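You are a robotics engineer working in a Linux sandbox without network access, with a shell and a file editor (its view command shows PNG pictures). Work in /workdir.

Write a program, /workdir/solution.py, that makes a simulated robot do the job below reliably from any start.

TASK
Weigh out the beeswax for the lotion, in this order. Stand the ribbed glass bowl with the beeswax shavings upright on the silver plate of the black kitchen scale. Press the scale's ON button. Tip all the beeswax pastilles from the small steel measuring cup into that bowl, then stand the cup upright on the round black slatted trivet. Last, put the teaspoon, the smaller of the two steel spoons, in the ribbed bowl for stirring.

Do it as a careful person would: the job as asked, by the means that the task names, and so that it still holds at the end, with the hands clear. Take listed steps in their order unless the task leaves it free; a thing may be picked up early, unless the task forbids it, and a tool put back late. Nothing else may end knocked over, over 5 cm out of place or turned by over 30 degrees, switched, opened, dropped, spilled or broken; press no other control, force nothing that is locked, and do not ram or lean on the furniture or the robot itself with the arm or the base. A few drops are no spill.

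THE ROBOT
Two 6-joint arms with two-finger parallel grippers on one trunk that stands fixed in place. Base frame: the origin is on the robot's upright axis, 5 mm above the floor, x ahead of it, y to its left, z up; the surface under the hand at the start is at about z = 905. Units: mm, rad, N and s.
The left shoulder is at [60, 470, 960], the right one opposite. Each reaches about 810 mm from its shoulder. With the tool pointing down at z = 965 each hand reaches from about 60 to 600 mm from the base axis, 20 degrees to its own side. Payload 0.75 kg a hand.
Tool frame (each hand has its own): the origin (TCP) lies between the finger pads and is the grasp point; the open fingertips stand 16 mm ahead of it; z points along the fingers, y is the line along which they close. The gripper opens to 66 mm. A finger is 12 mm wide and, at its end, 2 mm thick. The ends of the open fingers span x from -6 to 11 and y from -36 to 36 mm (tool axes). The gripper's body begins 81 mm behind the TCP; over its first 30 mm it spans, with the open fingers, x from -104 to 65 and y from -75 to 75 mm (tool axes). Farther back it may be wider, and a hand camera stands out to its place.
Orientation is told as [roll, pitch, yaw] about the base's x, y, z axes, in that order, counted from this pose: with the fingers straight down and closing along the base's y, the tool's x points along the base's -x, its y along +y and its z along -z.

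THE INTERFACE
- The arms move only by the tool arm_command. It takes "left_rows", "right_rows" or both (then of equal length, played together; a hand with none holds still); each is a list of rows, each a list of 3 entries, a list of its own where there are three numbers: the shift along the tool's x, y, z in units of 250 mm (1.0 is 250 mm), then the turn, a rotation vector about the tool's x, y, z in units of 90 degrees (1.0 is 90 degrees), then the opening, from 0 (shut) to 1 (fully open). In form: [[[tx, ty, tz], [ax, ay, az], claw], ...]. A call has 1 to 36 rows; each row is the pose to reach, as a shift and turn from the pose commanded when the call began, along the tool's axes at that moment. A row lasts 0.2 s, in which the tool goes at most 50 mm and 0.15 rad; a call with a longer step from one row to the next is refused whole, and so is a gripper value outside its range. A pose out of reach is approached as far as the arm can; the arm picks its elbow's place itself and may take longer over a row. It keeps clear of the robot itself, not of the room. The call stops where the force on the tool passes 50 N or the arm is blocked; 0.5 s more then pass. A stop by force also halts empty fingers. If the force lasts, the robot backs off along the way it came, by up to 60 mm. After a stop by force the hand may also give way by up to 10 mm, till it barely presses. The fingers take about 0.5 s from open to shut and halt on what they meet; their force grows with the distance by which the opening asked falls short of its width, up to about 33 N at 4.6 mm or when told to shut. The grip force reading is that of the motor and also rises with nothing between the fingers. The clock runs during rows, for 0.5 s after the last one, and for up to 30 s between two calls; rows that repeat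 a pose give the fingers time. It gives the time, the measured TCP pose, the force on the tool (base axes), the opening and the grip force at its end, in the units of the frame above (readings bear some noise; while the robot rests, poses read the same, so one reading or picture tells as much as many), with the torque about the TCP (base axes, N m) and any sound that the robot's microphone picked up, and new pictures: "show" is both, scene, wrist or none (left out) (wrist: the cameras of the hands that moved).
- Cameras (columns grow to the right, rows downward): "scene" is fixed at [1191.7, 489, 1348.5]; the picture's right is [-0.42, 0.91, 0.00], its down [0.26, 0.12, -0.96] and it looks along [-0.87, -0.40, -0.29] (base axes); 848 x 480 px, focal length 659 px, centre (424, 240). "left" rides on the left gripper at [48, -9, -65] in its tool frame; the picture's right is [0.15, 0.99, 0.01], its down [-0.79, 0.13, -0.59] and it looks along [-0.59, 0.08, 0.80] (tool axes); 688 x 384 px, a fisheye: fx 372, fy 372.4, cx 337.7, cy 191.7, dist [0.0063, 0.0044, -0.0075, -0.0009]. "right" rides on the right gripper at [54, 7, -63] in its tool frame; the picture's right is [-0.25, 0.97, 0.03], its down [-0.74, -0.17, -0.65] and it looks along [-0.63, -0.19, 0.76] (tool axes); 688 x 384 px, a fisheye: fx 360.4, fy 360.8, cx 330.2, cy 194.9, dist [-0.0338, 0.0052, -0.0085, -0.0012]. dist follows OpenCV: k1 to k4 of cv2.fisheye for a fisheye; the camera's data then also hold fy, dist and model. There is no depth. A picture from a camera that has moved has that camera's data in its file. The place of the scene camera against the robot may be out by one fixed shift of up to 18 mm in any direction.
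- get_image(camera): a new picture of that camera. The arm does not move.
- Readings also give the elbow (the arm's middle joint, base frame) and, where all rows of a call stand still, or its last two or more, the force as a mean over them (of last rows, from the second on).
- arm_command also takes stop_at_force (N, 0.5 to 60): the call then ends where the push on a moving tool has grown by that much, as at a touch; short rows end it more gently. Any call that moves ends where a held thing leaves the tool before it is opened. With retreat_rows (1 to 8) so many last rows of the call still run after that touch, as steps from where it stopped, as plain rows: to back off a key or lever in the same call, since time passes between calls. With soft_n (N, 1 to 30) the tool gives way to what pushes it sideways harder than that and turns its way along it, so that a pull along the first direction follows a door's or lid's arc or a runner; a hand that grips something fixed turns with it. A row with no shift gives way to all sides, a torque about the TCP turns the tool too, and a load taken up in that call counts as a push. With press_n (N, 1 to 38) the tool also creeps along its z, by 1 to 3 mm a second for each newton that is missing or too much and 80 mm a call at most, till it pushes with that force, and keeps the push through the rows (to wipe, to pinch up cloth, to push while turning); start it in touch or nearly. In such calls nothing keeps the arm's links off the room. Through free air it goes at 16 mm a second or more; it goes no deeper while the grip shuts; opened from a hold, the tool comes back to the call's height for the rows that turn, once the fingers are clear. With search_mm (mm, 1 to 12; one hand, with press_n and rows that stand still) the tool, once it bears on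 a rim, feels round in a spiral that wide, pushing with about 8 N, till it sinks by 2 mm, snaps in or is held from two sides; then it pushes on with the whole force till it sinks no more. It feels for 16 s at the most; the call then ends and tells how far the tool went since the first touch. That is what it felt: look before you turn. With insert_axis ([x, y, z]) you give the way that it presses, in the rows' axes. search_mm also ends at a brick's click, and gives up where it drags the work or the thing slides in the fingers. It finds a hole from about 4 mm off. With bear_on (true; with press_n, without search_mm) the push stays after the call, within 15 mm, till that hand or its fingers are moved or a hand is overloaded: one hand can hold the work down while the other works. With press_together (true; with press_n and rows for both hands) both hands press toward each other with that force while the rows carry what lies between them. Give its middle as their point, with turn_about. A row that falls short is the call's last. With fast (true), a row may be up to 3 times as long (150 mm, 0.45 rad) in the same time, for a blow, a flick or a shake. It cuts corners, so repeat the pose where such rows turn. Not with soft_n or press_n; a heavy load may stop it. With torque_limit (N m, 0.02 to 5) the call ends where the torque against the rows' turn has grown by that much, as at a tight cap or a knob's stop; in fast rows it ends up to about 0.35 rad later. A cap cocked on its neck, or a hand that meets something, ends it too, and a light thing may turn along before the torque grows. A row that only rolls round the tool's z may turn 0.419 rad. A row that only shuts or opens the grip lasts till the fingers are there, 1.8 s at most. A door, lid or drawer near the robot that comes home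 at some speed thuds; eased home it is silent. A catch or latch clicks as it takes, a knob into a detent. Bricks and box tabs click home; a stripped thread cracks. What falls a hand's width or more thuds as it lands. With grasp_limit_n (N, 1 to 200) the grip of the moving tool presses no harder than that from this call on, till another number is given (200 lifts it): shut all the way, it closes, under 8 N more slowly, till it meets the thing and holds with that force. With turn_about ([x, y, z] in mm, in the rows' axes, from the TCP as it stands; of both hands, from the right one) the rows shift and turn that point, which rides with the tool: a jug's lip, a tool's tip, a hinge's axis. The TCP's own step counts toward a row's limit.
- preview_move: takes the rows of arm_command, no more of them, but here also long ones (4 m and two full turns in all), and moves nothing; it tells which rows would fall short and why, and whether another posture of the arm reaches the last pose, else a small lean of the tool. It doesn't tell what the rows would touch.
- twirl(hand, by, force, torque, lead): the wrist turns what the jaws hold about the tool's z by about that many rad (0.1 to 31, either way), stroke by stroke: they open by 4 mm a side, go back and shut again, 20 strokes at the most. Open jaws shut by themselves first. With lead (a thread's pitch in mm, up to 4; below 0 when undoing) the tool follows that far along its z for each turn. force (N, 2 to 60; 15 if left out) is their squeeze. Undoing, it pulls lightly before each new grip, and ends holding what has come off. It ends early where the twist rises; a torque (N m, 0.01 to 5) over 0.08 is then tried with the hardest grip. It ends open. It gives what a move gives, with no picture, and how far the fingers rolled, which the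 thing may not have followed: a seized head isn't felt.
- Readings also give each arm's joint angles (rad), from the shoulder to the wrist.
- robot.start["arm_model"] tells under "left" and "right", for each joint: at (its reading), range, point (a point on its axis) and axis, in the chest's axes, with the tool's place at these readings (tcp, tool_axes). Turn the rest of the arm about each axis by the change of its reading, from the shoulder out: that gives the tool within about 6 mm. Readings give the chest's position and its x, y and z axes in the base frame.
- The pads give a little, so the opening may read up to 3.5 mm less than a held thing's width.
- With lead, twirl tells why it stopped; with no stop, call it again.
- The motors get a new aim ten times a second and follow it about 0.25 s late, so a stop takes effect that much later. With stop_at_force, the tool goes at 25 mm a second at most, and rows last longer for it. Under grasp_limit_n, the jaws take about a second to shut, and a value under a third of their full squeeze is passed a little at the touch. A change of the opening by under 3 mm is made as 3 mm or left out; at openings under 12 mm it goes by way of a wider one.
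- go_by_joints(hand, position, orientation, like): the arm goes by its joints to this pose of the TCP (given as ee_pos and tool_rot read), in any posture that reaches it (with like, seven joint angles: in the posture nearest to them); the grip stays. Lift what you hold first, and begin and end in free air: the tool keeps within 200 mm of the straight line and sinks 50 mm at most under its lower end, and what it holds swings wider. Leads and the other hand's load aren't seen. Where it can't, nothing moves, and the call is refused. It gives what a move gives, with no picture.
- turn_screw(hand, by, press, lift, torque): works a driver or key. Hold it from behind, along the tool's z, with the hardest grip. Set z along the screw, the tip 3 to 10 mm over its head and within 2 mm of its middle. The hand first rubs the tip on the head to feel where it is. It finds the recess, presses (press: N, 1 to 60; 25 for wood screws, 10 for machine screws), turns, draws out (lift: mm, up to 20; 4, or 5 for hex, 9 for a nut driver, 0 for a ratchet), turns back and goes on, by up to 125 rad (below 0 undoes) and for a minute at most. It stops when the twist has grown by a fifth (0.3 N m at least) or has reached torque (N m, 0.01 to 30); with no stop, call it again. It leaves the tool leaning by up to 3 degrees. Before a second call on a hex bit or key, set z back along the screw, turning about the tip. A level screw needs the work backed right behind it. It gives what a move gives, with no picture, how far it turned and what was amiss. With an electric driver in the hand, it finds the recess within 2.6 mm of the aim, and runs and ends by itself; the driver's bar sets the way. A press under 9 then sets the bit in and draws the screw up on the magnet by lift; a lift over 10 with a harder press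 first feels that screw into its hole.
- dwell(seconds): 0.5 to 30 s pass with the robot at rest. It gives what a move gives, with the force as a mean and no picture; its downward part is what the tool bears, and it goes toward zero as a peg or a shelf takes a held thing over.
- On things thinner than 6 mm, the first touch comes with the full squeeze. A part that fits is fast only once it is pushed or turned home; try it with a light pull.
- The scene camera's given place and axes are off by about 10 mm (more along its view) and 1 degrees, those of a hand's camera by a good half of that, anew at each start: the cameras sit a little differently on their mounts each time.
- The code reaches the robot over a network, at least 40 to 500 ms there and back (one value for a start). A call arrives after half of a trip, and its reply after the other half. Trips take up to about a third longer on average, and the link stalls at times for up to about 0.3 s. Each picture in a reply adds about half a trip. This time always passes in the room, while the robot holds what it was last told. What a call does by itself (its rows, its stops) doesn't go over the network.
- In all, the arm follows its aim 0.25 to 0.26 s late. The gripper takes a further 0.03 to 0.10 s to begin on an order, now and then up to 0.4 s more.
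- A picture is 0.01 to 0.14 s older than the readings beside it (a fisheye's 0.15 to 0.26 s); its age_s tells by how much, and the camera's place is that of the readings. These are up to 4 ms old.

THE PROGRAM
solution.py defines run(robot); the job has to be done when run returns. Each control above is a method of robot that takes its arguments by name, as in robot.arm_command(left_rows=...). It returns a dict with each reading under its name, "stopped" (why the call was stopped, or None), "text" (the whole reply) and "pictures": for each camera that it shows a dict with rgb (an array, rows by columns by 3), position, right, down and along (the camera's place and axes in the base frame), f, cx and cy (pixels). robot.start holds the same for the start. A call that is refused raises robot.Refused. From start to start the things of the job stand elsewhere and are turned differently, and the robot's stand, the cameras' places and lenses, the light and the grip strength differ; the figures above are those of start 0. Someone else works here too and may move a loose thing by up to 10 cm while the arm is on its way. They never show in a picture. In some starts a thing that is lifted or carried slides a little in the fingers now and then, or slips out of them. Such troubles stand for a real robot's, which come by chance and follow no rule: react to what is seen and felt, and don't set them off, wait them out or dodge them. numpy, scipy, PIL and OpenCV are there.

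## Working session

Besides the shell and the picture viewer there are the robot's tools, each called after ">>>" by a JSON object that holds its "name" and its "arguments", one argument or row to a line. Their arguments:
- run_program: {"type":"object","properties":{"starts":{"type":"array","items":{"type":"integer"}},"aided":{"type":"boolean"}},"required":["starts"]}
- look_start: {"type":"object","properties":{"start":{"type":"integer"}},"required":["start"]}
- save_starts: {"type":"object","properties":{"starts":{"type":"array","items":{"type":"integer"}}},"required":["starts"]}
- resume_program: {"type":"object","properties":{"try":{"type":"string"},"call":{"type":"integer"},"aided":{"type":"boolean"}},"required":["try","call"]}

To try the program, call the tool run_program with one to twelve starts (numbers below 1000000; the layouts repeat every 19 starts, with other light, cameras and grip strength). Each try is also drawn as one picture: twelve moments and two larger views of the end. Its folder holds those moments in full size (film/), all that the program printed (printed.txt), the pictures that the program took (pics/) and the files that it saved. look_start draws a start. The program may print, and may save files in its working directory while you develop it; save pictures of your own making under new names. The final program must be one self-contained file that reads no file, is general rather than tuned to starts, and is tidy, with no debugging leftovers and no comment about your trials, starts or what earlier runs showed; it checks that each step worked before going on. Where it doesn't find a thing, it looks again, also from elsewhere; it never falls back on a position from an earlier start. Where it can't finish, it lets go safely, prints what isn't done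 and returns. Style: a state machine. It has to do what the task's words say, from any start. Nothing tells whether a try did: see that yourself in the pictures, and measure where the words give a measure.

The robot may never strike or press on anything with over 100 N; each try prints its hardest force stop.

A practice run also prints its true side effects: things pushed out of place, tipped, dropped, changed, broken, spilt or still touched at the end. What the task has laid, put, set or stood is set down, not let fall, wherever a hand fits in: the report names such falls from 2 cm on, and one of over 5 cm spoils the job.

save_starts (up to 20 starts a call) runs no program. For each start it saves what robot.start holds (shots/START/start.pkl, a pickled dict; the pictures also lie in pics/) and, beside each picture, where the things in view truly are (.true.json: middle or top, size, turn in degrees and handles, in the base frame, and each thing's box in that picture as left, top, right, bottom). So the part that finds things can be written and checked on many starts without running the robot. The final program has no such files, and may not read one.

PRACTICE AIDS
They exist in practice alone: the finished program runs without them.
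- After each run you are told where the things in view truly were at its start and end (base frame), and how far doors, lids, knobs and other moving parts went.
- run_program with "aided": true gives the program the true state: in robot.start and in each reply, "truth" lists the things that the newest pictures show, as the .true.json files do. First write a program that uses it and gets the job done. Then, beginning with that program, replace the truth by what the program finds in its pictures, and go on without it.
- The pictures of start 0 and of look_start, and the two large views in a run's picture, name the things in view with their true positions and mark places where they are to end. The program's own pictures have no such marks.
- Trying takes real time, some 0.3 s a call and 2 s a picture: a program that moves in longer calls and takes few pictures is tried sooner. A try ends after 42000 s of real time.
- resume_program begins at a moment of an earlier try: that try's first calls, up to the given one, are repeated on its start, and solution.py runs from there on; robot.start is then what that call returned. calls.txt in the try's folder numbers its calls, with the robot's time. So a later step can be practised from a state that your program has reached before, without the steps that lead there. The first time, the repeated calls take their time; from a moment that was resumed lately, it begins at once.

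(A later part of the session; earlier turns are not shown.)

```bash
cd /workdir && cat dev/src/g_plan.py
```

```text
# ------------------------------------------------------------------ planning
# A grip is the tool's pose in the frame of the thing that it holds. Planning
# rates many grips and goals at once and takes the cheapest.

NO_WAY = 1000.0  # cost of a pose that is out of reach or runs into something
NEW_GRIP = 3.0  # cost of setting a thing down to take it anew
HOVER = 45.0  # height over a grip from which the fingers come down
EASY_REACH = {"bowl": 650, "cup": 635, "teaspoon": 520}  # from the shoulder
# How far a thing may be drawn toward the shoulder, and aside, for each mm of lift.
DRAWS = ((0, 0), (0.2, 0), (0.5, 0), (1, 0), (0.3, 0.4), (0.3, -0.4))
LEEWAYS, LEANS = np.array([0, 12, 24, 36]), np.array([0, 8, 16, 24]) * DEG  # see pour_poses
POUR_TILT = 125 * DEG
SPOON_SLOPES = np.array([27, 23, 31, 35]) * DEG  # the best one first
FIRM_SLANT, FAR_SLANT = 40 * DEG, 60 * DEG  # a cup creeps in fingers that slant more than the first


def cheapest(options, what):
    """The best of rated options."""
    choices, costs = options
    if costs.min() >= NO_WAY:
        raise Retry(f"there is no way {what}")
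    return choices[costs.argmin()]


def short_of(value, wanted, least):
    """No cost at the wanted value, 1 at the least one, too much below that."""
    return (np.maximum(wanted - value, 0) / (wanted - least)) ** 2 + NO_WAY * (value < least)


def strain(arm, tools, load=0.0):
    """Cost of tool poses for an arm: for a straight elbow, a load far out and joints near their limits."""
    q = arm.solve(tools)
    slack = np.minimum(q - arm.low, arm.high - q)
    moment = load * norm((place_of(tools) - arm.shoulder) * LEVEL)  # kg mm
    return (3 * short_of(slack[..., 2], 0.6, 0.08 + 0.6 * load) + 12 * short_of(-moment, -222, -252)
            + short_of(slack[..., [0, 1, 4, 5]].min(-1), 0.3, 0.06)
            + short_of(-np.abs(q[..., 3]), -1.3, -2.2) + 0.03 * q[..., 5] ** 2)


def clutter(room, points, margin=25):
    """Cost of sets of points for nearness to things of unknown kind."""
    return 10 * np.clip((margin - room.ground.clearance(points)) / 30, 0, 1) ** 2


def open_space(room, name, points):
    """Least distance to other things from sets of a thing's points, and from the way up from them."""
    lifts = [room.clearance(points + height * Z, [name]) for height in (0, 50, 85)]
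    return np.min([*lifts, room.ground.clearance(points)], 0)


def crowding(room, tools, gap, without=()):
    """Cost of tool poses for nearness to things and to the counter."""
    hand, body = carry(tools, hand_points(gap)), carry(tools, GRIPPER)
    free = room.clearance(hand, without)
    return (8 * short_of(free, 25, -20) + np.maximum(-free, 0) + clutter(room, hand, 8)
            + 16 * short_of(room.clearance(body, without), 18, -8) + clutter(room, body)
            + short_of(body[..., 2].min(-1) - room.counter, 85, 8))


def lifted(arm, poses, height, draw=0.2, aside=0.0):
    """Poses raised by a height and drawn in so far that the arm need not stretch."""
    inward = unit((arm.shoulder - place_of(poses)) * LEVEL)
    return shift(height * (Z + draw * inward + aside * np.cross(Z, inward))) @ poses


def rim_grips(vessel, most_slant):
    """Grips on a vessel's wall, the fingers slanting along it, and their costs."""
    azimuth, slant, side = grid(around(36), np.arange(0, most_slant + DEG, 5 * DEG), [1, -1])
    spread = np.tan(slant + 11.5 * DEG)
    depth = np.minimum(vessel.depth, vessel.chord / spread)[:, None]
    chord = depth * spread[:, None]
    radius = vessel.wall - chord ** 2 / (20 * vessel.wall)
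    grips = (turn("z", azimuth) @ shift(radius * X + vessel.height * Z) @ turn("y", vessel.lean)
             @ turn("z", side * np.pi / 2) @ shift(0.28 * chord * X - depth * Z)
             @ turn("y", np.pi - slant) @ shift(-TIP))
    costs = (slant / (40 * DEG)) ** 3
    if vessel is CUP:  # the outer finger has to miss the handle
        from_handle = np.abs(wrap(side * azimuth - 0.4 * slant)) - 0.4 * slant
        costs += short_of(from_handle, 65 * DEG, 42 * DEG) + 1.5 * (slant > FIRM_SLANT - DEG)
    return grips, costs


def spoon_grips():
    """Grips across the teaspoon's handle with the very fingertips, and their costs."""
    along, slant, sway, side = grid([-35, -20, -10, 0], np.arange(-10, 41, 10) * DEG,
                                    np.array([-20, -12, -6, 0, 6, 12, 20]) * DEG, [0, np.pi])
    tip = along[:, None] * X + (1.5 + 5 * np.abs(np.sin(slant)) + 10 * np.abs(sway))[:, None] * Z
    grips = shift(tip) @ turn("z", side) @ turn("x", sway) @ turn("y", np.pi - slant) @ shift(-TIP)
    return grips, (slant / (25 * DEG)) ** 2 + np.abs(sway / (7 * DEG)) ** 1.5 + (along / 20 + 0.5) ** 2


def stand_cost(arm, room, name, poses, grips):
    """Cost of taking or leaving a thing at poses with grips."""
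    tools = poses @ grips
    failures = sum(norm(carry(tools, GRIPPER) - carry(failed, GRIPPER)).max(-1) < 60 for failed in room.failures)
    return (np.maximum(strain(arm, tools, MASS[name]), strain(arm, lifted(arm, tools, HOVER), MASS[name]))
            + crowding(room, tools, JAW[name], [name]) + 6 * np.maximum(failures - 1, 0))


def hover_options(arm, tool):
    """Tool poses from which to come down to a grip, from behind it to over it, and their costs."""
    fractions = np.linspace(0, 1, 6)
    tools = between(lifted(arm, tool @ shift(-60 * Z), 12), lifted(arm, tool, HOVER), fractions)
    return tools, fractions + short_of(arm.slack(tools), 0.25, 0)


def stand_options(arm, room, name, support, grip):
    """Poses of a vessel on a support, turned all ways, and their costs."""
    poses = room.poses[support] @ turn("z", around(36))
    spin = np.abs(wrap(bearing(poses[:, :3, 0]) - bearing(room.poses[name][:3, 0])))
    free = room.clearance(carry(poses, SHAPES[name]), [name, support])
    return poses, (stand_cost(arm, room, name, poses, grip) + 0.2 * spin + short_of(free, 25, -10)
                   + 0.3 * clutter(room, carry(poses, SHAPES[name])))


def rest_options(arm, room, name, goal, grip, first_grip):
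    """Poses for setting down a thing that has turned in the fingers, righted more or less, and their costs."""
    turns = between(np.eye(4), first_grip @ inverse(grip), np.linspace(0, 1, 6))
    turns[:, :3, 3] = 0
    sink = carry(turns, SHAPES[name])[..., 2].min(1) - SHAPES[name][:, 2].min()
    poses = shift(-sink[:, None] * Z) @ goal @ turns
    costs = stand_cost(arm, room, name, poses, grip) + (sink / 6) ** 2
    costs[-1] = min(costs[-1], NO_WAY / 2)
    return poses, costs


def pour_poses(arm, bowl, grip, way, tilt):
    """Poses of the cup as it tilts over the bowl.

    A way is the lip's bearing from the handle, the bearing toward which the cup tips,
    how far the lip moves up and toward the hand to give the hand room, and how far
    the cup leans toward the shoulder at first so that the arm need not stretch.
    """
    lip, direction, leeway, lean = np.moveaxis(way, -1, 0)
    fingers = (turn("z", direction) @ turn("y", POUR_TILT) @ turn("z", -lip) @ grip)[..., :3, 2]
    inward = bearing(arm.shoulder - place_of(bowl))
    upright, lean = np.maximum(np.cos(tilt), 0), lean * (1 - (tilt / POUR_TILT) ** 2)
    height = BOWL.height + 16 + (CUP.height + CUP.rim * lean) * upright + 0.5 * leeway
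    spout = (place_of(bowl) + height[..., None] * Z + 60 * upright[..., None] ** 2 * heading(inward)
             - 16 * heading(direction) - leeway[..., None] * unit(fingers * LEVEL))
    return (shift(spout) @ turn("z", inward) @ turn("y", lean) @ turn("z", direction - inward) @ turn("y", tilt)
            @ shift([-CUP.rim, 0, -CUP.height]) @ turn("z", -lip))


def pour_options(arm, room, grip, leans=LEANS, like=None):
    """Ways to pour with a grip, and their costs; those like a given way differ in their leeway alone."""
    fingertips = bearing(place_of(grip @ shift(TIP)))
    if like is None:
        ways = grid(wrap(fingertips + np.arange(84, 277, 16) * DEG), around(24), LEEWAYS, leans)
    else:
        ways = grid(like[0], like[1], np.arange(0, LEEWAYS[-1] + 5, 4), like[3])
    (lip, _, leeway, lean), ways = ways, np.transpose(ways)
    cups = pour_poses(arm, room.poses["bowl"], grip, ways[:, None], np.linspace(0, POUR_TILT, 8))
    swing = np.abs(np.diff(arm.solve(cups @ grip), axis=1)).max((1, 2))
    costs = (strain(arm, cups @ grip, MASS["cup"]).max(1) + short_of(-swing, -0.3, -0.8)
             + (leeway / 20) ** 2 + (lean / (12 * DEG)) ** 2
             + short_of(np.abs(lip), 90 * DEG, 55 * DEG)  # neither the handle nor the inner finger
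             + 2 * short_of(np.abs(wrap(lip - fingertips)), 105 * DEG, 70 * DEG))  # may hold pastilles back
    good = costs < NO_WAY
    cup_free, body_free = (room.clearance(carry(cups[good], shape), ["cup"]).min(1)
                           for shape in (SHAPES["cup"], carry(grip, GRIPPER)))
    costs[good] += (crowding(room, cups[good] @ grip, 6, ["cup"]).max(1)
                    + short_of(cup_free, 15, 8) + 4 * short_of(body_free, 26, 10))
    return ways, costs


def spoon_options(arm, room, grip, slopes=SPOON_SLOPES):
    """Poses of the teaspoon in the bowl with its handle on the rim, and their costs."""
    azimuth, slope, roll = grid(around(36), slopes, np.arange(-16, 17, 8) * DEG)
    poses = (shift(place_of(room.poses["bowl"])) @ turn("z", azimuth) @ shift([-BOWL.rim, 0, BOWL.height - 1.3])
             @ turn("y", slope) @ shift(54.4 * X) @ turn("x", roll))
    tools = poses @ grip
    free = room.clearance(carry(tools, GRIPPER), ["teaspoon"])
    return poses, (np.maximum(strain(arm, tools), strain(arm, lifted(arm, tools, 65)))
                   + 3 * short_of(free, 25, 5) + (np.abs(roll) / 12 + np.abs(slope - SPOON_SLOPES[0]) / 4) / DEG)


def crept(grip, angle):
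    """A grip after the thing has turned between the fingertips."""
    return grip @ shift(TIP) @ turn("y", angle) @ shift(-TIP)


def onward_cost(arm, room, name, target, grip):
    """Cost of the best way to bring a thing to its target in this grip."""
    if target != "bowl":
        return stand_options(arm, room, name, target, grip)[1].min()
    if name == "cup":
        to_trivet = onward_cost(arm, room, name, "trivet", grip)
        firm = pour_options(arm, room, grip, LEANS[0])[1].min()
        loose = pour_options(arm, room, crept(grip, 16 * DEG), LEANS[2])[1].min()
        return firm + 0.5 * np.clip(loose - firm - 2, 0, 8) + min(to_trivet, NEW_GRIP)
    return max(spoon_options(arm, room, crept(grip, angle), SPOON_SLOPES[0])[1].min() for angle in (-2 * DEG, 2 * DEG))


def grips_for(name, most_slant):
    return spoon_grips() if name == "teaspoon" else rim_grips(VESSELS[name], most_slant)


def choose_grip(arms, room, name, target):
    """The arm and the grip with which to take a thing to its target, and the cost."""
    grips, liking = grips_for(name, FIRM_SLANT if target == "bowl" else FAR_SLANT)
    best = (None, None, NO_WAY)
    for arm in arms:
        costs = liking + stand_cost(arm, room, name, room.poses[name], grips)
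        for index in np.argsort(costs)[:60]:
            if costs[index] >= best[2]:
                break
            total = costs[index] + onward_cost(arm, room, name, target, grips[index])
            if total < best[2]:
                best = (arm, grips[index], total)
    return best


def choose_relay(arms, room, name, target):
    """Arm, grip and goal for shifting a thing to where it is better to take, and the cost there."""
    grips, liking = grips_for(name, FAR_SLANT)
    start = room.poses[name]
    direction, distance, spin = grid(around(24), [30, 55, 80, 110, 150], np.arange(-60, 61, 30) * DEG)
    moves = distance[:, None] * heading(direction)
    spots = shift(moves + (room.counter - start[2, 3]) * Z) @ start @ turn("z", spin)
    shapes = carry(spots, SHAPES[name])
    free, inland = open_space(room, name, shapes), room.ground.inland(shapes[:, SHAPES[name][:, 2] < 10])
    effort = distance / 80 + spin ** 2 + 2 * short_of(free, 40, 8) + 2 * short_of(inland, 70, 30)
    best = (None, None, None, NO_WAY)
    for taker in arms:
        rough = effort + np.maximum(norm(place_of(spots) - taker.shoulder) - EASY_REACH[name], 0) / 12
        for index in np.argsort(rough)[:10]:
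            trial = replace(room, poses={**room.poses, name: spots[index]})
            later = effort[index] + choose_grip([taker], trial, name, target)[2]
            for arm in arms if later < best[3] else ():
                costs = liking + np.maximum(*[stand_cost(arm, room, name, pose, grips)
                                              for pose in (start, spots[index])])
                if costs.min() < NO_WAY and later + 0.3 * costs.min() < best[3]:
                    best = (arm, grips[costs.argmin()], spots[index], later + 0.3 * costs.min())
    return best


def inland_options(arm, room, name, grip):
    """Low ways of the tool that take a held thing away from the counter's edge, and their costs."""
    direction, distance, rise = (a[:, None, None] for a in grid(around(24), np.arange(0, 151, 15), [0, 15, 30, 45]))
    t = np.r_[0, eased(9)][:, None]
    tools = shift(t * distance * heading(direction[..., 0]) + np.minimum(3 * t, 1) * rise * Z) @ arm.target
    shapes = carry(tools @ inverse(grip), SHAPES[name])
    crowded = crowding(room, tools, 6, [name]) + 8 * short_of(open_space(room, name, shapes), 22, -26)
    return tools, (3 * (crowded.max(1) - crowded[:, 0]) + 2 * crowded[:, -1] + 0.4 * strain(arm, tools[:, -1])
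                   + (distance / 300 + rise / 30).ravel()
                   + 20 * short_of(room.ground.inland(shapes[:, -1]), 140, -100))


def carry_options(arm, room, name, grip, goal):
    """Level ways for a held thing from over its place to over its goal, and their costs."""
    ends = np.array([arm.target @ inverse(grip), goal])
    yaws, heights = bearing(ends[:, :3, 0]), ends[:, 2, 3]
    tilts = turn("z", -yaws) @ shift(-place_of(ends)) @ ends
    short = wrap(yaws[1] - yaws[0])
    shape = np.vstack([SHAPES[name], carry(grip, hand_points(6))])
    ways, costs = [], []
    spins = (short, short - np.copysign(2 * np.pi, short))
    for spin, rise, *draws in product(spins, range(0, 141, 10), DRAWS, DRAWS):
        first, last = (place_of(lifted(arm, end, heights.max() + rise - end[2, 3], *draw))
                       for end, draw in zip(ends, draws))
        t = np.r_[0, eased(max(norm(last - first), 200 * abs(spin), 200 * norm(rotvec_between(*tilts))) / 18)]
        way = shift(first + t[:, None] * (last - first)) @ turn("z", yaws[0] + t * spin) @ between(*tilts, t)
        legs = np.array([between(end, top, np.arange(10) / 10) for end, top in zip(ends, way[[0, -1]])])
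        poses = np.vstack([legs[0], way, legs[1, :0:-1]])
        swing = np.abs(np.diff(arm.solve(poses @ grip), axis=0)).max()
        strains = strain(arm, poses @ grip, MASS[name] / 2)
        cost = strains.max() - strains[0] + short_of(-swing, -0.3, -0.8) + rise / 8 + abs(spin) + np.abs(draws).sum()
        if cost < NO_WAY:
            at_end = np.maximum(28 - 0.4 * norm(place_of(poses[:, None] - ends) * LEVEL), 0) @ [1, 0.5]
            cost += 6 * short_of((room.clearance(carry(poses, shape), [name]) + at_end).min(), 30, 10)
            cost += 1.5 * clutter(room, carry(poses, shape), 25 - at_end).max()
            beside = room.clearance(carry(legs, shape), [name, *FLAT_THINGS])
            cost += 10 * short_of(beside.min(1) + np.maximum(22 - beside[:, 0], 0), 22, 0).sum()
        ways.append(way)
        costs.append(cost)
    return ways, np.array(costs)


def press_options(arm, room):
    """Tool poses with the shut fingertips on the ON button, and their costs."""
    button = place_of(room.poses["scale"] @ shift(ON_BUTTON))
    azimuth, tilt, roll = grid(around(24), np.arange(15, 46, 5) * DEG, np.arange(-90, 91, 30) * DEG)
    tools = tool_pose(button, azimuth, tilt, roll) @ shift(-TIP - 3 * X)
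    return tools, (np.maximum(strain(arm, tools), strain(arm, tools @ shift(-70 * Z)))
                   + crowding(room, shift(12 * Z) @ tools, 0, ["scale"]) + tilt ** 2 + 0.5 * roll ** 2)


def look_options(arm, room, point, distance, wish, like=None):
    """Tool poses that show a point between the open fingers, and their costs.

    The camera is to look along the wish, the tool to be turned like another pose.
    """
    eye = place_of(arm.bracket @ arm.mount)
    sight = unit(TIP - eye)
    swerve, tilt, roll, farther = grid(np.arange(-90, 91, 15) * DEG, np.arange(-35, 56, 5) * DEG,
                                       around(18), [0, 40])
    tools = (tool_pose(point, bearing(point - arm.shoulder) + swerve, tilt, roll)
             @ shift(-eye - (distance + farther[:, None]) * sight))
    hand = carry(tools, hand_points(MAX_GAP))
    costs = 0.3 * strain(arm, tools) + short_of(room.clearance(hand), 50, 20) + farther / 40
    costs += clutter(room, hand) if room.ground else short_of(hand[..., 2].min(1) - room.counter, 140, 105)
    askew = norm(tools[:, :3, :3] @ sight - unit(wish)) ** 2
    if like is None:
        return tools, costs + 8 * askew + 0.15 * arm.solve(tools)[:, 5] ** 2
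    return tools, costs + 4 * askew + 2 * ((arm.solve(tools) - arm.solve(like))[:, 3:] ** 2).sum(1)
```

```bash
cd /workdir && cat dev/src/i_job.py
```

```text
# ------------------------------------------------------------------- the job

class State(Enum):
    SURVEY = auto()
    TAKE_BOWL = auto()
    STAND_BOWL = auto()
    CHECK_BOWL = auto()
    SWITCH_ON = auto()
    TAKE_CUP = auto()
    POUR = auto()
    TAKE_EMPTY_CUP = auto()
    STAND_CUP = auto()
    CHECK_CUP = auto()
    TAKE_TEASPOON = auto()
    LAY_TEASPOON = auto()
    CHECK_TEASPOON = auto()
    REVIEW = auto()
    DONE = auto()


# The parts of the task in their order, by the states with which they begin.
PARTS = {State.TAKE_BOWL: "standing the ribbed bowl on the scale",
         State.SWITCH_ON: "switching the scale on",
         State.TAKE_CUP: "tipping all the pastilles into the bowl",
         State.TAKE_EMPTY_CUP: "standing the cup on the trivet",
         State.TAKE_TEASPOON: "putting the teaspoon in the bowl"}
# The states that begin with a thing in the hand, and where to go on if it is lost.
AFTER_LOSS = {State.STAND_BOWL: State.CHECK_BOWL, State.POUR: State.TAKE_CUP,
              State.STAND_CUP: State.CHECK_CUP, State.LAY_TEASPOON: State.CHECK_TEASPOON}
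MOST_VISITS = 6  # to any one state
ON_PLATE, ON_TRIVET = 18.0, 35.0  # how far off their middles the bowl and the cup may stand
HELD_GAP = (0.6, 14.0)  # openings that tell of a wall or a handle between the shut fingers


@dataclass
class Hold:
    arm: Arm
    name: str
    grip: np.ndarray  # as last seen
    first_grip: np.ndarray  # as planned
    origin: np.ndarray  # the pose from which the thing was taken


class Job:
    """The state machine: each state is a method that returns the next state."""

    def __init__(self, robot):
        self.troubles = (Retry, robot.Refused)
        self.arms = [Arm(robot, side) for side in SIDES]
        self.room = Room()
        self.eyes = Eyes(robot, self.arms, self.room)
        self.hold = None
        self.has_pressed = False
        self.misses = Counter()  # for each thing; after a miss, the fingers reach a little lower
        self.done = dict.fromkeys(PARTS, False)

    def run(self):
        state, visits = State.SURVEY, Counter()
        while state is not State.DONE and visits[state] < MOST_VISITS:
            visits[state] += 1
            try:
                state = getattr(self, state.name.lower())()
            except self.troubles as trouble:
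                print(f"{state.name}: {trouble}")
                state = self.recover(state)
        self.withdraw()
        undone = [words for part, words in PARTS.items() if not self.done[part]] or ["the last check"]
        print("The job is done." if state is State.DONE else "Not done: " + "; ".join(undone))

    def next_part(self, otherwise=State.REVIEW):
        return next((part for part in PARTS if not self.done[part]), otherwise)

    def recover(self, state):
        """Repeat the state, unless a thing is lost, its grip has failed twice or an earlier part has come undone."""
        if self.hold and self.hold.arm.gap < HELD_GAP[0]:
            with suppress(*self.troubles):
                self.let_go()
        if self.hold:
            self.room.failures.append(self.hold.origin @ self.hold.first_grip)
            return state if len(self.room.failures) < 2 else self.next_part()
        return self.next_part() if state in PARTS else AFTER_LOSS.get(state, state)

    def withdraw(self):
        """Put back what is still held, and take both hands clear."""
        for step in (self.put_back, self.swing_back, self.set_down_here, self.eyes.park):
            with suppress(*self.troubles):
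                step()

    # States

    def survey(self):
        self.eyes.survey()
        return State.TAKE_BOWL

    def take_bowl(self):
        self.take("bowl", "scale")
        return State.STAND_BOWL

    def stand_bowl(self):
        return State.CHECK_BOWL if self.stand_on("scale") else State.TAKE_BOWL

    def check_bowl(self):
        self.done[State.TAKE_BOWL] = self.stands_on("bowl", "scale", 0.7 * ON_PLATE)
        return self.next_part()

    def switch_on(self):
        self.done[State.SWITCH_ON] = self.eyes.scale_is_on() and self.has_pressed
        if self.done[State.SWITCH_ON]:
            return self.next_part()
        arm = min(self.arms, key=lambda one: press_options(one, self.room)[1].min())
        press = cheapest(press_options(arm, self.room), "to the ON button")
        press = self.approach(arm, "scale", inverse(self.room.poses["scale"]) @ press, 0)
        arm.line(shift(12 * Z) @ press, step=10)
        arm.settle()
        self.has_pressed = True
        for depth in np.arange(-6, 17, 2):
            arm.line(shift(-depth * Z) @ press, step=3)
            if "click" in arm.heard or arm.lag > 9:
                break
        arm.line(shift(-1.5 * Z) @ arm.target, step=3)
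        arm.line(shift(14 * Z) @ press, step=7)
        arm.line(arm.target @ shift(-50 * Z))
        return State.SWITCH_ON

    def take_cup(self):
        self.put_back()
        self.eyes.watch("trivet")
        self.take("cup", "bowl")
        return State.POUR

    def pour(self):
        arm, grip = self.hold.arm, self.hold.grip
        way = cheapest(pour_options(arm, self.room, grip), "to pour")
        self.convey(pour_poses(arm, self.room.poses["bowl"], grip, way, np.zeros(())))
        if self.eyes.has_moved("bowl"):
            return State.TAKE_CUP
        grip = self.hold.grip
        way = cheapest(pour_options(arm, self.room, grip, like=way), "to pour")
        tilts = np.r_[0:80 * DEG:5 * DEG, 80 * DEG:POUR_TILT:2 * DEG]
        shakes = POUR_TILT - np.array([0, 0, 0, 0, 5, 0, 5, 0, 5, 0, 0, 0, 0]) * DEG
        cups = pour_poses(arm, self.room.poses["bowl"], grip, way, np.r_[tilts, shakes, POUR_TILT:0:24j])
        arm.follow(cups @ grip)
        self.done[State.TAKE_CUP] = True
        if onward_cost(arm, self.room, "cup", "trivet", self.hold.first_grip) < NO_WAY:
            return State.STAND_CUP
        return State.TAKE_EMPTY_CUP

    def take_empty_cup(self):
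        self.take("cup", "trivet")
        return State.STAND_CUP

    def stand_cup(self):
        return State.CHECK_CUP if self.stand_on("trivet") else State.TAKE_EMPTY_CUP

    def check_cup(self):
        self.done[State.TAKE_EMPTY_CUP] = self.stands_on("cup", "trivet", 0.7 * ON_TRIVET)
        self.done[State.TAKE_CUP] = self.eyes.cup_is_empty()
        return self.next_part()

    def take_teaspoon(self):
        self.take("teaspoon", "bowl")
        return State.LAY_TEASPOON

    def lay_teaspoon(self):
        arm = self.hold.arm
        goal = cheapest(spoon_options(arm, self.room, self.hold.grip), "into the bowl")
        arm.follow(cheapest(inland_options(arm, self.room, "teaspoon", self.hold.grip), "off the counter's edge"))
        arm.travel(lifted(arm, goal, 65) @ self.hold.grip, self.room.counter + 190)
        self.check_hold()
        if self.eyes.has_moved("bowl"):
            return State.TAKE_TEASPOON
        self.set_down(goal, margin=14)
        return State.CHECK_TEASPOON

    def check_teaspoon(self):
        self.done[State.TAKE_TEASPOON] = self.eyes.spoon_is_in_bowl()
        return self.next_part()

    def review(self):
        self.done[State.TAKE_BOWL] = self.stands_on("bowl", "scale", ON_PLATE)
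        self.done[State.SWITCH_ON] = self.eyes.scale_is_on()
        self.done[State.TAKE_EMPTY_CUP] = self.stands_on("cup", "trivet", ON_TRIVET)
        return self.next_part(otherwise=State.DONE)

    # Handling

    def take(self, name, target):
        """Pick a thing up, after shifting it to a better place if need be."""
        self.put_back()
        for shifts_left in (2, 1, 0):
            self.eyes.locate(name, choose_grip(self.arms, self.room, name, target)[0])
            arm, grip, cost = choose_grip(self.arms, self.room, name, target)
            if cost < 6 or not shifts_left:
                break
            mover, hold, spot, cost_there = choose_relay(self.arms, self.room, name, target)
            if cost_there + 1.5 > cost:
                break
            self.grasp(mover, name, hold)
            self.set_down(self.bring_over(spot))
        if arm is None:
            raise Retry(f"there is no way to take the {name}")
        self.eyes.watch(target, arm)
        if target == "bowl" and self.offset("bowl", "scale") > ON_PLATE:
            self.done[State.TAKE_BOWL] = self.stands_on("bowl", "scale", ON_PLATE)
            raise Retry("the bowl has shifted")
        self.grasp(arm, name, grip)

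    def approach(self, arm, name, grip, opening):
        """Look at a thing once more and go to just short of a grip; gives the tool's pose in that grip."""
        self.eyes.confirm(name, arm, grip)
        tool = self.room.poses[name] @ grip
        arm.set_opening(opening)
        arm.travel(cheapest(hover_options(arm, tool), f"to the {name}"), self.room.counter + 140)
        arm.come_to_rest()
        return tool

    def grasp(self, arm, name, grip):
        self.room.failures.append(self.room.poses[name] @ grip)  # until the thing is held
        for _ in range(2):
            tool = self.approach(arm, name, grip, JAW[name])
            arm.line(lifted(arm, tool, 36))
            arm.come_to_rest()
            if self.eyes.is_under(name, arm):
                break
        arm.line(shift(-1.5 * min(self.misses[name], 3) * Z) @ tool, step=7)
        blocked = arm.lag > 7
        if not blocked:
            arm.settle(rounds=2)
            arm.set_opening(12)
            arm.set_opening(0)
        if blocked or not HELD_GAP[0] < arm.gap < HELD_GAP[1]:
            arm.set_opening(JAW[name])
            arm.line(lifted(arm, tool, HOVER), step=10)
            self.misses[name] += 1
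            raise Retry(f"the fingers missed the {name}")
        self.room.failures.clear()
        self.hold = Hold(arm, name, grip, grip, self.room.poses[name])
        arm.load = MASS[name]
        arm.line(lifted(arm, tool, 22), step=6)
        self.check_hold()

    def check_hold(self):
        """See how the thing now sits in the fingers."""
        hold = self.hold
        if hold.arm.gap < HELD_GAP[0]:
            raise Retry(f"the {hold.name} has left the fingers")
        hold.grip = self.eyes.grip_on(hold.name, hold.arm, (hold.grip, hold.first_grip))
        self.room.poses[hold.name] = hold.arm.pose @ inverse(hold.grip)

    def convey(self, goal):
        arm, grip = self.hold.arm, self.hold.grip
        poses = cheapest(carry_options(arm, self.room, self.hold.name, grip, goal), f"to carry the {self.hold.name}")
        arm.line(poses[0], step=14, grip=grip)
        arm.anchor()
        arm.come_to_rest()
        arm.follow(poses @ grip)
        arm.line(goal, step=14, grip=grip)
        self.check_hold()

    def bring_over(self, goal):
        """Carry the held thing to just over a goal; gives the pose in which to set it down there."""
        def resting():
            options = rest_options(hold.arm, self.room, hold.name, goal, hold.grip, hold.first_grip)
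            return cheapest(options, f"to set the {hold.name} down")

        hold = self.hold
        self.convey(shift(14 * Z) @ resting())
        return resting()

    def set_down(self, goal, margin=6):
        """Lower the held thing by touch, within a margin of the goal's height, and let go."""
        arm, grip = self.hold.arm, self.hold.grip
        arm.line(shift((margin + 2) * Z) @ goal, step=8, grip=grip)
        arm.settle()
        for height in np.arange(margin - 2, -margin - 5, -3):
            arm.line(shift(height * Z) @ goal, step=4, grip=grip)
            if arm.lag > 3:
                break
        self.let_go()

    def let_go(self):
        hold, self.hold = self.hold, None
        arm = hold.arm
        self.room.poses[hold.name] = arm.pose @ inverse(hold.grip)
        arm.load = 0.0
        arm.line(arm.target, opening=arm.gap + 7)
        arm.set_opening(0.8 * JAW[hold.name])
        arm.line(lifted(arm, arm.target, HOVER), step=9)

    def put_back(self):
        if self.hold:
            self.set_down(self.bring_over(self.hold.origin))

    def swing_back(self):
        """Put a thing back where there is no level way for it."""
        if self.hold:
            hold = self.hold
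            hold.arm.travel(lifted(hold.arm, hold.origin, 25) @ hold.first_grip, self.room.counter + 170)
            self.set_down(hold.origin @ hold.first_grip @ inverse(hold.grip), margin=14)

    def set_down_here(self):
        if self.hold:
            here = self.hold.arm.target @ inverse(self.hold.grip)
            half = (here[2, 3] - self.room.counter) / 2
            self.set_down(shift(-half * Z) @ here, margin=half)

    def stand_on(self, support):
        """Stand the held vessel on a support, unless that has been moved; gives whether it did."""
        hold = self.hold
        self.check_hold()
        options = stand_options(hold.arm, self.room, hold.name, support, hold.first_grip)
        goal = self.bring_over(cheapest(options, f"onto the {support}"))
        if self.eyes.has_moved(support):
            return False
        self.set_down(goal)
        return True

    def offset(self, name, support):
        return norm(place_of(self.room.poses[name] - self.room.poses[support]))

    def stands_on(self, name, support, tolerance):
        self.eyes.locate_pair(name, support)
        offset = self.offset(name, support)
        if offset > tolerance:
            print(f"The {name} stands {offset:.0f} mm off the middle of the {support}.")
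        return offset <= tolerance


def run(robot):
    Job(robot).run()
```

```bash
cd /workdir && cat dev/src/h_eyes.py
```

```text
# ---------------------------------------------------------------------- eyes

# A hand's poses as it sweeps over the counter: bearing toward the other arm (degrees),
# reach and height from the shoulder, tilt and roll (degrees).
SWEEP = ((-25, 240, 170, -18, 0), (-20, 330, 260, 8, 0), (-5, 390, 215, 8, 10), (25, 390, 215, 8, -25),
         (38, 470, 175, 20, 0), (52, 430, 200, 10, -20), (60, 260, 250, 15, 10), (30, 240, 170, -18, 10))
# The point of each thing at which the camera aims.
FOCUS = {"bowl": 70 * Z, "cup": 45 * Z + 20 * X, "teaspoon": 5 * Z, "scale": 0.6 * DISPLAY, "trivet": 0 * Z}
# Looks at a thing, tried in turn: how much farther off, and how much more from one side.
VIEWPOINTS = ((0, 0 * Y), (60, 0.3 * Y), (0, 0.2 * X), (60, -0.3 * Y), (0, 0 * Y))
SURE = 0.42  # the likeness at which a thing counts as seen
# How far a thing shifts and turns about the fingertips when it is held.
PLAY = {"bowl": [1.5, 1.5, 2, 0.06, 0.06, 0.015],
        "cup": [2, 2, 2, 0.12, 0.12, 0.09],
        "teaspoon": [3, 1, 1, 0, 0.05, 0.02]}
SPOON_AT_REST = shift([-22.8, 0, 48.9]) @ turn("y", 43 * DEG)  # in the bowl, but for its bearing


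class Eyes:
    """Moves the empty hands about and keeps the room up to date with their cameras."""

    def __init__(self, robot, arms, room):
        self.robot, self.arms, self.room = robot, arms, room
        self.busy = None  # the one arm that is not parked
        self.overviews = {}  # for each thing, the scene camera's view when it was last watched
        self.doubts = Counter()  # for each thing, how often a second look has not borne out the first

    def park(self):
        if self.busy:
            self.busy.travel(tool_pose(self.busy.shoulder + [240, 0, 230], 0, 0), self.room.counter + 180)
            self.busy = None

    def move(self, arm, pose):
        if self.busy is not arm:
            self.park()
        self.busy = arm
        arm.travel(pose, self.room.counter + 170)

    def snap(self, arm, opening=None):
        arm.play([], opening, hold=1 if opening in (None, arm.opening) else 4)
        return View(self.robot.get_image(camera=arm.side)["pictures"][arm.side], arm)

    def overview(self):
        return View(self.robot.get_image(camera="scene")["pictures"]["scene"])

    def look(self, point, arm=None, distance=235, wish=-Z):
        """A view of a point, by the given or the busy arm unless the other one sees it much better."""
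        options = {one: look_options(one, self.room, point, distance, wish) for one in self.arms}
        arm = min(options, key=lambda one: options[one][1].min() - 8 * (one is arm) - 0.5 * (one is self.busy))
        self.move(arm, cheapest(options[arm], "to look"))
        return self.snap(arm, MAX_GAP)

    def sweep(self, arm):
        views, inward = [], -np.sign(arm.shoulder[1]) * DEG
        for azimuth, reach, height, tilt, roll in SWEEP:
            place = arm.shoulder + reach * heading(azimuth * inward) + height * Z
            self.move(arm, tool_pose(place, azimuth * inward, tilt * DEG, -roll * inward))
            views.append(self.snap(arm, MAX_GAP))
        return views

    def survey(self):
        """Calibrate the arms, find the things of the job and map the rest."""
        room, calibration, views = self.room, Calibration(self.arms), []
        for arm in self.arms:
            views += self.sweep(arm)
            calibration.find_fingers(views[-len(SWEEP):])
        room.counter = calibration.update(views)
        close = {name: self.discover(name, views) for name in LEVELS}
        room.counter = calibration.update(close.values())
        for name, view in close.items():
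            self.spot(name, view)
        views += close.values()
        bowls = find(views, "plain bowl", WORK_MIDDLE + room.counter * Z, WORK_REACH, 8)
        room.others = [("plain bowl", pose) for pose, score in bowls
                       if score > 0.3 and room.clearance(carry(pose, np.zeros((1, 3)))) > 0]
        room.ground = Ground(views, room)

    def discover(self, name, views):
        """Search views of the whole counter for a thing and look closely at what may be it; gives that view."""
        first_time = not self.room.ground
        kind = "full cup" if name == "cup" and first_time else name
        guesses = self.standing(views, kind, LEVELS[name], WORK_MIDDLE, WORK_REACH, count=8)
        guesses.sort(key=lambda guess: -guess[1])
        sightings = []
        for guess, promise in guesses[:5]:
            if sightings and promise < 0.8 * guesses[0][1]:
                break
            if all(norm(place_of(guess - pose)) > 60 for _, pose, _ in sightings):
                with suppress(Retry):
                    view = self.look(place_of(guess @ shift(FOCUS[name])))
                    found = self.standing([view], kind, LEVELS[name], place_of(guess), 150)
                    sightings += [(score, pose, view) for pose, score in found if score > SURE - 0.06 * first_time]
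        if not sightings:
            raise Retry(f"the {name} is nowhere to be seen")
        _, self.room.poses[name], view = max(sightings, key=lambda sighting: sighting[0])
        return view

    def standing(self, views, kind, levels, middle, reach, **options):
        """Poses and likenesses of a thing that stands at any of these levels."""
        return [one for level in levels
                for one in find(views, kind, middle * LEVEL + (self.room.counter + level) * Z, reach, **options)]

    def spot(self, name, view):
        """Find a thing near its last place; gives how far it is from there, infinity if it isn't seen."""
        def credit(pose):
            if norm(place_of(pose - last)) > 16:
                return -0.05
            return 0.09 + 0.04 * (abs(wrap(bearing(pose[:3, 0]) - yaw)) < 12 * DEG)

        last = self.room.poses[name]
        yaw = bearing(last[:3, 0])
        found = [(score + credit(pose), pose)
                 for pose, score in self.standing([view], name, LEVELS[name], place_of(last), 200, last_yaw=yaw)]
        score, pose = max(found, key=lambda one: one[0], default=(0, None))
        if score < SURE:
            return np.inf
        if name in ROUND_THINGS:
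            pose = shift(place_of(pose)) @ turn("z", yaw)
        self.room.poses[name] = pose
        return norm(place_of(pose - last))

    def sight(self, name, slant=0.5):
        """The direction in which to look at a thing: down, but at the scale from its display's side."""
        return (name == "scale") * slant * self.room.poses[name][:3, 0] - Z

    def locate(self, name, arm=None, distance=235, wish=None, focus=None):
        """Look at a thing where it was last seen, then from elsewhere, then all over; gives the view."""
        wish = self.sight(name) if wish is None else wish
        focus = shift(FOCUS[name] if focus is None else focus)
        for farther, aside in VIEWPOINTS:
            view = self.look(place_of(self.room.poses[name] @ focus), arm, distance + farther, wish + aside)
            if self.spot(name, view) < 40:
                return view
        self.discover(name, [view for one in self.arms for view in self.sweep(one)])
        raise Retry(f"the {name} has turned up elsewhere")

    def locate_pair(self, name, support):
        """Locate a vessel and its support in one view."""
        view = self.locate(name, None, 260, self.sight(support, 0.25), 25 * Z)
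        if self.spot(support, view) > 40:
            self.locate(support, view.arm)

    def confirm(self, name, arm, grip):
        """Look at a thing from close to the grip on it, and make sure that it hasn't been moved."""
        last = self.room.poses[name]
        focus = place_of(last @ shift(FOCUS[name]))
        farther, aside = VIEWPOINTS[self.doubts[name] % len(VIEWPOINTS)]
        options = look_options(arm, self.room, focus, 180 + farther, self.sight(name) + aside, last @ grip)
        self.move(arm, cheapest(options, "to look"))
        if (self.spot(name, self.snap(arm, MAX_GAP)) > 25
                or norm(rotvec_between(last, self.room.poses[name])) > 12 * DEG):
            self.doubts[name] += 1
            raise Retry(f"the {name} is not where it was")

    def is_under(self, name, arm):
        """Whether a thing still shows in its place, right under the fingers."""
        view, pose = self.snap(arm), self.room.poses[name]
        return refine([view], close_look(name, pose, view), pose, np.array([2, 2, 2, 0, 0, 0.02]))[1] > 0.3

    def watch(self, name, arm=None):
        """Locate a thing, and keep a picture to tell later whether it has been moved."""
        self.locate(name, arm)
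        self.overviews[name] = self.overview()

    def has_moved(self, name):
        """Whether the scene camera shows a watched thing elsewhere now."""
        look, now = LOOKS[name], [self.overview()]
        before = refine([self.overviews[name]], look, self.room.poses[name], np.array([14, 14, 14, 0, 0, 0.03]))[0]
        there = likeness(now, look, before[None])[0]
        return any(score > max(SURE, 1.4 * there) and norm(place_of(pose - before)) > 20
                   for pose, score in find(now, name, place_of(before), 220))

    def grip_on(self, name, arm, guesses):
        """The grip in which a held thing shows, or else the first guess."""
        view, best = self.snap(arm), (SURE, guesses[0])
        for grip in guesses:
            pose = view.tool @ inverse(grip)
            pose, score = refine([view], close_look(name, pose, view), pose, np.array(PLAY[name]),
                                 place_of(grip @ shift(TIP)))
            if score > best[0]:
                best = (score, inverse(pose) @ view.tool)
        return best[1]

    def scale_is_on(self):
        """Whether dark strokes cross the display."""
        view = self.locate("scale", distance=210)
        points = DISPLAY + np.transpose(grid(np.arange(-4, 5), np.arange(-18, 18, 0.5), [0]))
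        profile = sample(view.gray, view.pixels(carry(self.room.poses["scale"], points))).reshape(9, -1).mean(0)
        return (gaussian_filter1d(profile, 10) - profile).max() > 0.22

    def cup_is_empty(self):
        view = self.locate("cup")
        points = np.transpose(grid(np.arange(-30, 31), np.arange(-30, 31), [CUP.height]))
        points = carry(self.room.poses["cup"], points[norm(points * LEVEL) < 31])
        return (view.cues(view.pixels(points[None]))[..., YELLOW] > 0.6).sum() < 12

    def spoon_is_in_bowl(self):
        for _, aside in VIEWPOINTS:
            views = [self.locate("bowl", wish=aside / 2 - Z)]
            azimuth, off_middle = grid(around(180), [-4, 0, 4])
            poses = self.room.poses["bowl"] @ turn("z", azimuth) @ shift(off_middle[:, None] * Y) @ SPOON_AT_REST
            start = poses[likeness(views, HANDLE_LOOK, poses, 2).argmax()]
            if refine(views, HANDLE_LOOK, start, np.array([2, 2, 2, 0, 0.03, 0.05]))[1] > 0.3:
                return True
        return False
```

```bash
cd /workdir && for f in build.sh final.sh spy.py rp.py; do echo "=== $f"; cat dev/$f; done; sed -n 654,708p solution.py
```

```text
=== build.sh
cd /workdir; cat dev/src/*.py dev/spy.py dev/wrap.py > solution.py; python -m py_compile solution.py
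=== final.sh
cd /workdir; python - <<'P'
import glob
s=''.join(open(f).read() for f in sorted(glob.glob('dev/src/*.py'))).rstrip()+'\n'
open('solution.py','w').write(s)
P
python -m py_compile solution.py
=== spy.py


# ---- development logging
def _p(pose): return '(%d %d %d|%d t%d)' % (*place_of(pose), bearing(pose[:3, 0]) / DEG, np.arccos(min(pose[2, 2], 1)) / DEG)
def _spy(cls, name, after):
    f = getattr(cls, name)
    def g(s, *a, **k):
        r = f(s, *a, **k); t = after(s, r, *a)
        if t: print(len(REC.log) - 1, t)
        return r
    setattr(cls, name, g)
_spy(Eyes, 'standing', lambda s, r, views, kind, *a: f'  see {kind} {views[0].arm.side[0]}{len(views)} ' + ' '.join('%.2f%s' % (c, _p(p)) for p, c in sorted(r, key=lambda o: -o[1])[:3]))
_spy(Eyes, 'grip_on', lambda s, r, name, arm, g: f'  held {name} gap {arm.gap} {_p(arm.pose @ inverse(r))} turned {(rotvec_between(inverse(g[1]), inverse(r)) / DEG).round()} ' + ('KEPT' if r is g[0] else ''))
for _n in ('has_moved', 'scale_is_on', 'cup_is_empty', 'spoon_is_in_bowl'): _spy(Eyes, _n, lambda s, r, *a, n=_n: f'  {n} {a} {r}')
_spy(Eyes, 'locate_pair', lambda s, r, a, b: f'  offset {place_of(s.room.poses[a] - s.room.poses[b]).round()}')
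_spy(Calibration, 'update', lambda s, r, v: f'  counter {r:.1f} misfit {np.median(np.abs(s.misfit(s.values))):.2f} cross {sum(m[0].arm is not m[1].arm for m in s.matches)}/{len(s.matches)}')
def _map(s, r):
    g = s.room.ground
    _pickle.dump(dict(counter=s.room.counter, poses=s.room.poses, others=s.room.others, inside=g.to_edge > 15, distance=g.to_things, corner=g.plan.corner, cal=[(a.offset, a.flex, a.mount) for a in s.arms], calls=len(REC.log)), open('room.pkl', 'wb'))
    return '  others ' + ' '.join(_p(p) for _, p in s.room.others)
_spy(Eyes, 'survey', _map)
for _s in State:
    if _s is not State.DONE: _spy(Job, _s.name.lower(), lambda s, r, n=_s.name: f'{n} -> {r.name} t={REC.log[-1][2].get("time_s")} cpu={_time.process_time():.0f}')
_grasp = Job.grasp
def _g(s, arm, name, grip):
    t = s.room.poses[name] @ grip
    print(len(REC.log) - 1, f'  grasp {name} {arm.side} slant {np.arccos(min(1, -t[2, 2])) / DEG:.0f} cost {stand_cost(arm, s.room, name, s.room.poses[name], grip):.1f} clutter {s.room.ground.clearance(carry(t, GRIPPER)):.0f}'); _grasp(s, arm, name, grip)
Job.grasp = _g
_refine = refine
def refine(*a):
    global _last
    _last = _refine(*a); return _last
_spy(Eyes, 'is_under', lambda s, r, n, a: f'  is_under {n} {r} {_last[1]:.2f} {place_of(_last[0] - s.room.poses[n]).round()}')
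_spy(Eyes, 'spoon_is_in_bowl', lambda s, r: f'  spoon score {_last[1]:.2f}')
_init = Job.__init__
def _i(s, robot):
    global JOB
    JOB = s; _init(s, robot)
Job.__init__ = _i
_play = Arm.play
def _pl(arm, path, *a, **k):
    if len(path) > 1 and JOB.room.ground:
        q = np.vstack([arm.joints, path]); q = np.linspace(q[:-1], q[1:], 3, axis=1).reshape(-1, 6); tools = arm.forward(q)
        stack = [f.name for f in _tb.extract_stack()]; h = JOB.hold; out = []
        if not {'set_down', 'let_go'} & set(stack) and not ('grasp' in stack and 'approach' not in stack):
            for what, pts in (('hand', hand_points(arm.gap)), *([('held', carry(inverse(h.grip), SHAPES[h.name]))] if h else [])):
                w = carry(tools, pts)
                for n, p in [*JOB.room.poses.items(), *JOB.room.others]:
                    if h and n == h.name or n == 'scale' and 'switch_on' in stack and 'travel' not in stack: continue
                    d = Room(0, {n: p}).clearance(w)
                    if d.min() < 14 and d.min() < min(d[0], d[-1]) - 3: out.append(f'{what}-{n} {d.min():.0f} ({d[0]:.0f},{d[-1]:.0f})')
                d = JOB.room.ground.clearance(w)
                if d.min() < 0 and d.min() < min(d[0], d[-1]) - 5: out.append(f'{what}-clutter {d.min():.0f} ({d[0]:.0f},{d[-1]:.0f})')
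            if out: print(len(REC.log), '  NEAR', '/'.join([n for n in stack if n not in ('g', '_g', '_pl')][-3:]), *out)
    _play(arm, path, *a, **k)
Arm.play = _pl
_let = Job.let_go
def _l(s):
    h = s.hold; print(len(REC.log), '  release', h.name, 'seen', _p(h.arm.pose @ inverse(h.grip)), 'first', _p(h.arm.pose @ inverse(h.first_grip))); _let(s)
Job.let_go = _l
_pp = pour_options
def pour_options(arm, room, grip, leans=LEANS, like=None):
    w, c = _pp(arm, room, grip, leans, like)
    if like is not None: print(len(REC.log), '  pourway tip %d lee %d (was %d) lean %d c%.1f' % (wrap(like[0] - bearing(place_of(grip @ shift(TIP)))) / DEG, w[c.argmin()][2], like[2], like[3] / DEG + .5, c.min()))
    return w, c
=== rp.py
import pickle,glob,sys,time as _time
import numpy as np
np.set_printoptions(precision=2, suppress=True, linewidth=220)
from mont import mont
for _f in sorted(glob.glob('/workdir/dev/src/*.py')): exec(compile(open(_f).read(),_f,'exec'))
def load(name):
    log=pickle.load(open(glob.glob(f'/workdir/runs/{name}/log.pkl')[0],'rb')); T={}
    for _,_,r in log[::-1]:
        for t in r.get('truth') or []: T[t['name']+('_top' if 'top' in t else '')]=t
    return log,T
class Fake:
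    def __init__(s,log): s.start=log[0][2]
def bgr(rgb,gain=None):
    g=gain or 200/np.percentile(rgb,90)
    return np.clip(rgb[...,::-1]*g,0,255).astype(np.uint8).copy()
def views_of(log):
    arms={s:Arm(Fake(log),s) for s in SIDES}; V=[]
    for i,(n,k,r) in enumerate(log):
        if 'left_ee_pos' in r: [a.read(r) for a in arms.values()]
        for s,p in r.get('pictures',{}).items():
            v=View(p,arms.get(s)); v.call=i; V.append(v)
    return list(arms.values()),V

@dataclass(frozen=True)
class Vessel:
    """Measures of a round vessel; its frame lies in the middle of its foot."""

    rim: float  # radius
    height: float
    foot: float  # radius
    wall: float  # radius of the wall where it meets the rim
    lean: float  # of the wall
    depth: float  # how far the fingertips may go below the rim
    chord: float  # how much of the rim a slanting finger may span


BOWL = Vessel(rim=70.5, height=89, foot=36, wall=67, lean=14 * DEG, depth=28, chord=42)
CUP = Vessel(rim=38.3, height=51.5, foot=35, wall=37.2, lean=3 * DEG, depth=22, chord=32)
VESSELS = {"bowl": BOWL, "cup": CUP}
# The scale's frame lies on its plate, with x pointing away from the display.
PLATE_RADIUS, PLATE_HEIGHT = 51.2, 19.4
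SCALE_RADIUS, SCALE_MIDDLE = 90.0, -22.0
ON_BUTTON, DISPLAY = np.array([-73.5, 47, 1.7]), np.array([-78.0, 0, 0])
TRIVET_RADIUS, TRIVET_HEIGHT = 90.0, 18.0
# The cup's x points along its handle, the teaspoon's toward its bowl.
SPOON_DISH = np.array([48.0, 0, 7])
SPOON_HANDLE = np.array([(-66, 3.3, 6), (-42, 2.5, 7.6), (-15, 1.7, 9), (8, 1, 9.5), (22, 1, 6)])  # one edge
BIG_SPOON = 1.35  # the other spoon's size against the teaspoon's
MASS = {"bowl": 0.35, "cup": 0.1, "teaspoon": 0.02}  # kg
JAW = {"bowl": 36.0, "cup": 30.0, "teaspoon": 28.0}  # opening to take it or let it go
# The heights over the counter at which each thing's frame may stand.
LEVELS = {"teaspoon": [0], "bowl": [0, PLATE_HEIGHT], "cup": [0, TRIVET_HEIGHT],
          "scale": [PLATE_HEIGHT], "trivet": [TRIVET_HEIGHT]}
FLAT_THINGS, ROUND_THINGS = ("scale", "trivet", "teaspoon"), ("bowl", "trivet")
# Each thing as upright cones: place along its x, top, radius there, flare.
CONES = {"bowl": [(0, 90, 72, 0.3)],
         "plain bowl": [(0, 69, 63.5, 0.3)],
         "cup": [(0, 52, 39, 0)] + [(x, 53, 12, 1) for x in (50, 72, 94, 116)],
         "scale": [(SCALE_MIDDLE, 2, SCALE_RADIUS, 0)],
         "trivet": [(0, 0, TRIVET_RADIUS, 0)],
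         "teaspoon": [(x, 14, 15, 0) for x in (-55, -20, 20, 55)]}


def ring(radius, height, count):
    return radius * heading(around(count)) + height * Z


SHAPES = {"bowl": np.vstack([ring(72, 90, 16), ring(57, 45, 12), ring(BOWL.foot, 0, 8)]),
          "cup": np.vstack([ring(39, 52, 12), ring(CUP.foot, 0, 8),
                            np.transpose(grid([65, 95, 126], [-10, 10], [52]))]),
          "teaspoon": np.transpose(grid([-70, -35, 0, 35, 70], [0], [5]))}


WORK_MIDDLE, WORK_REACH = 510 * X, np.array([370, 900])  # the area that the hands' cameras cover
CLUTTER_HEIGHT = 80.0  # allowed for things of unknown kind
```

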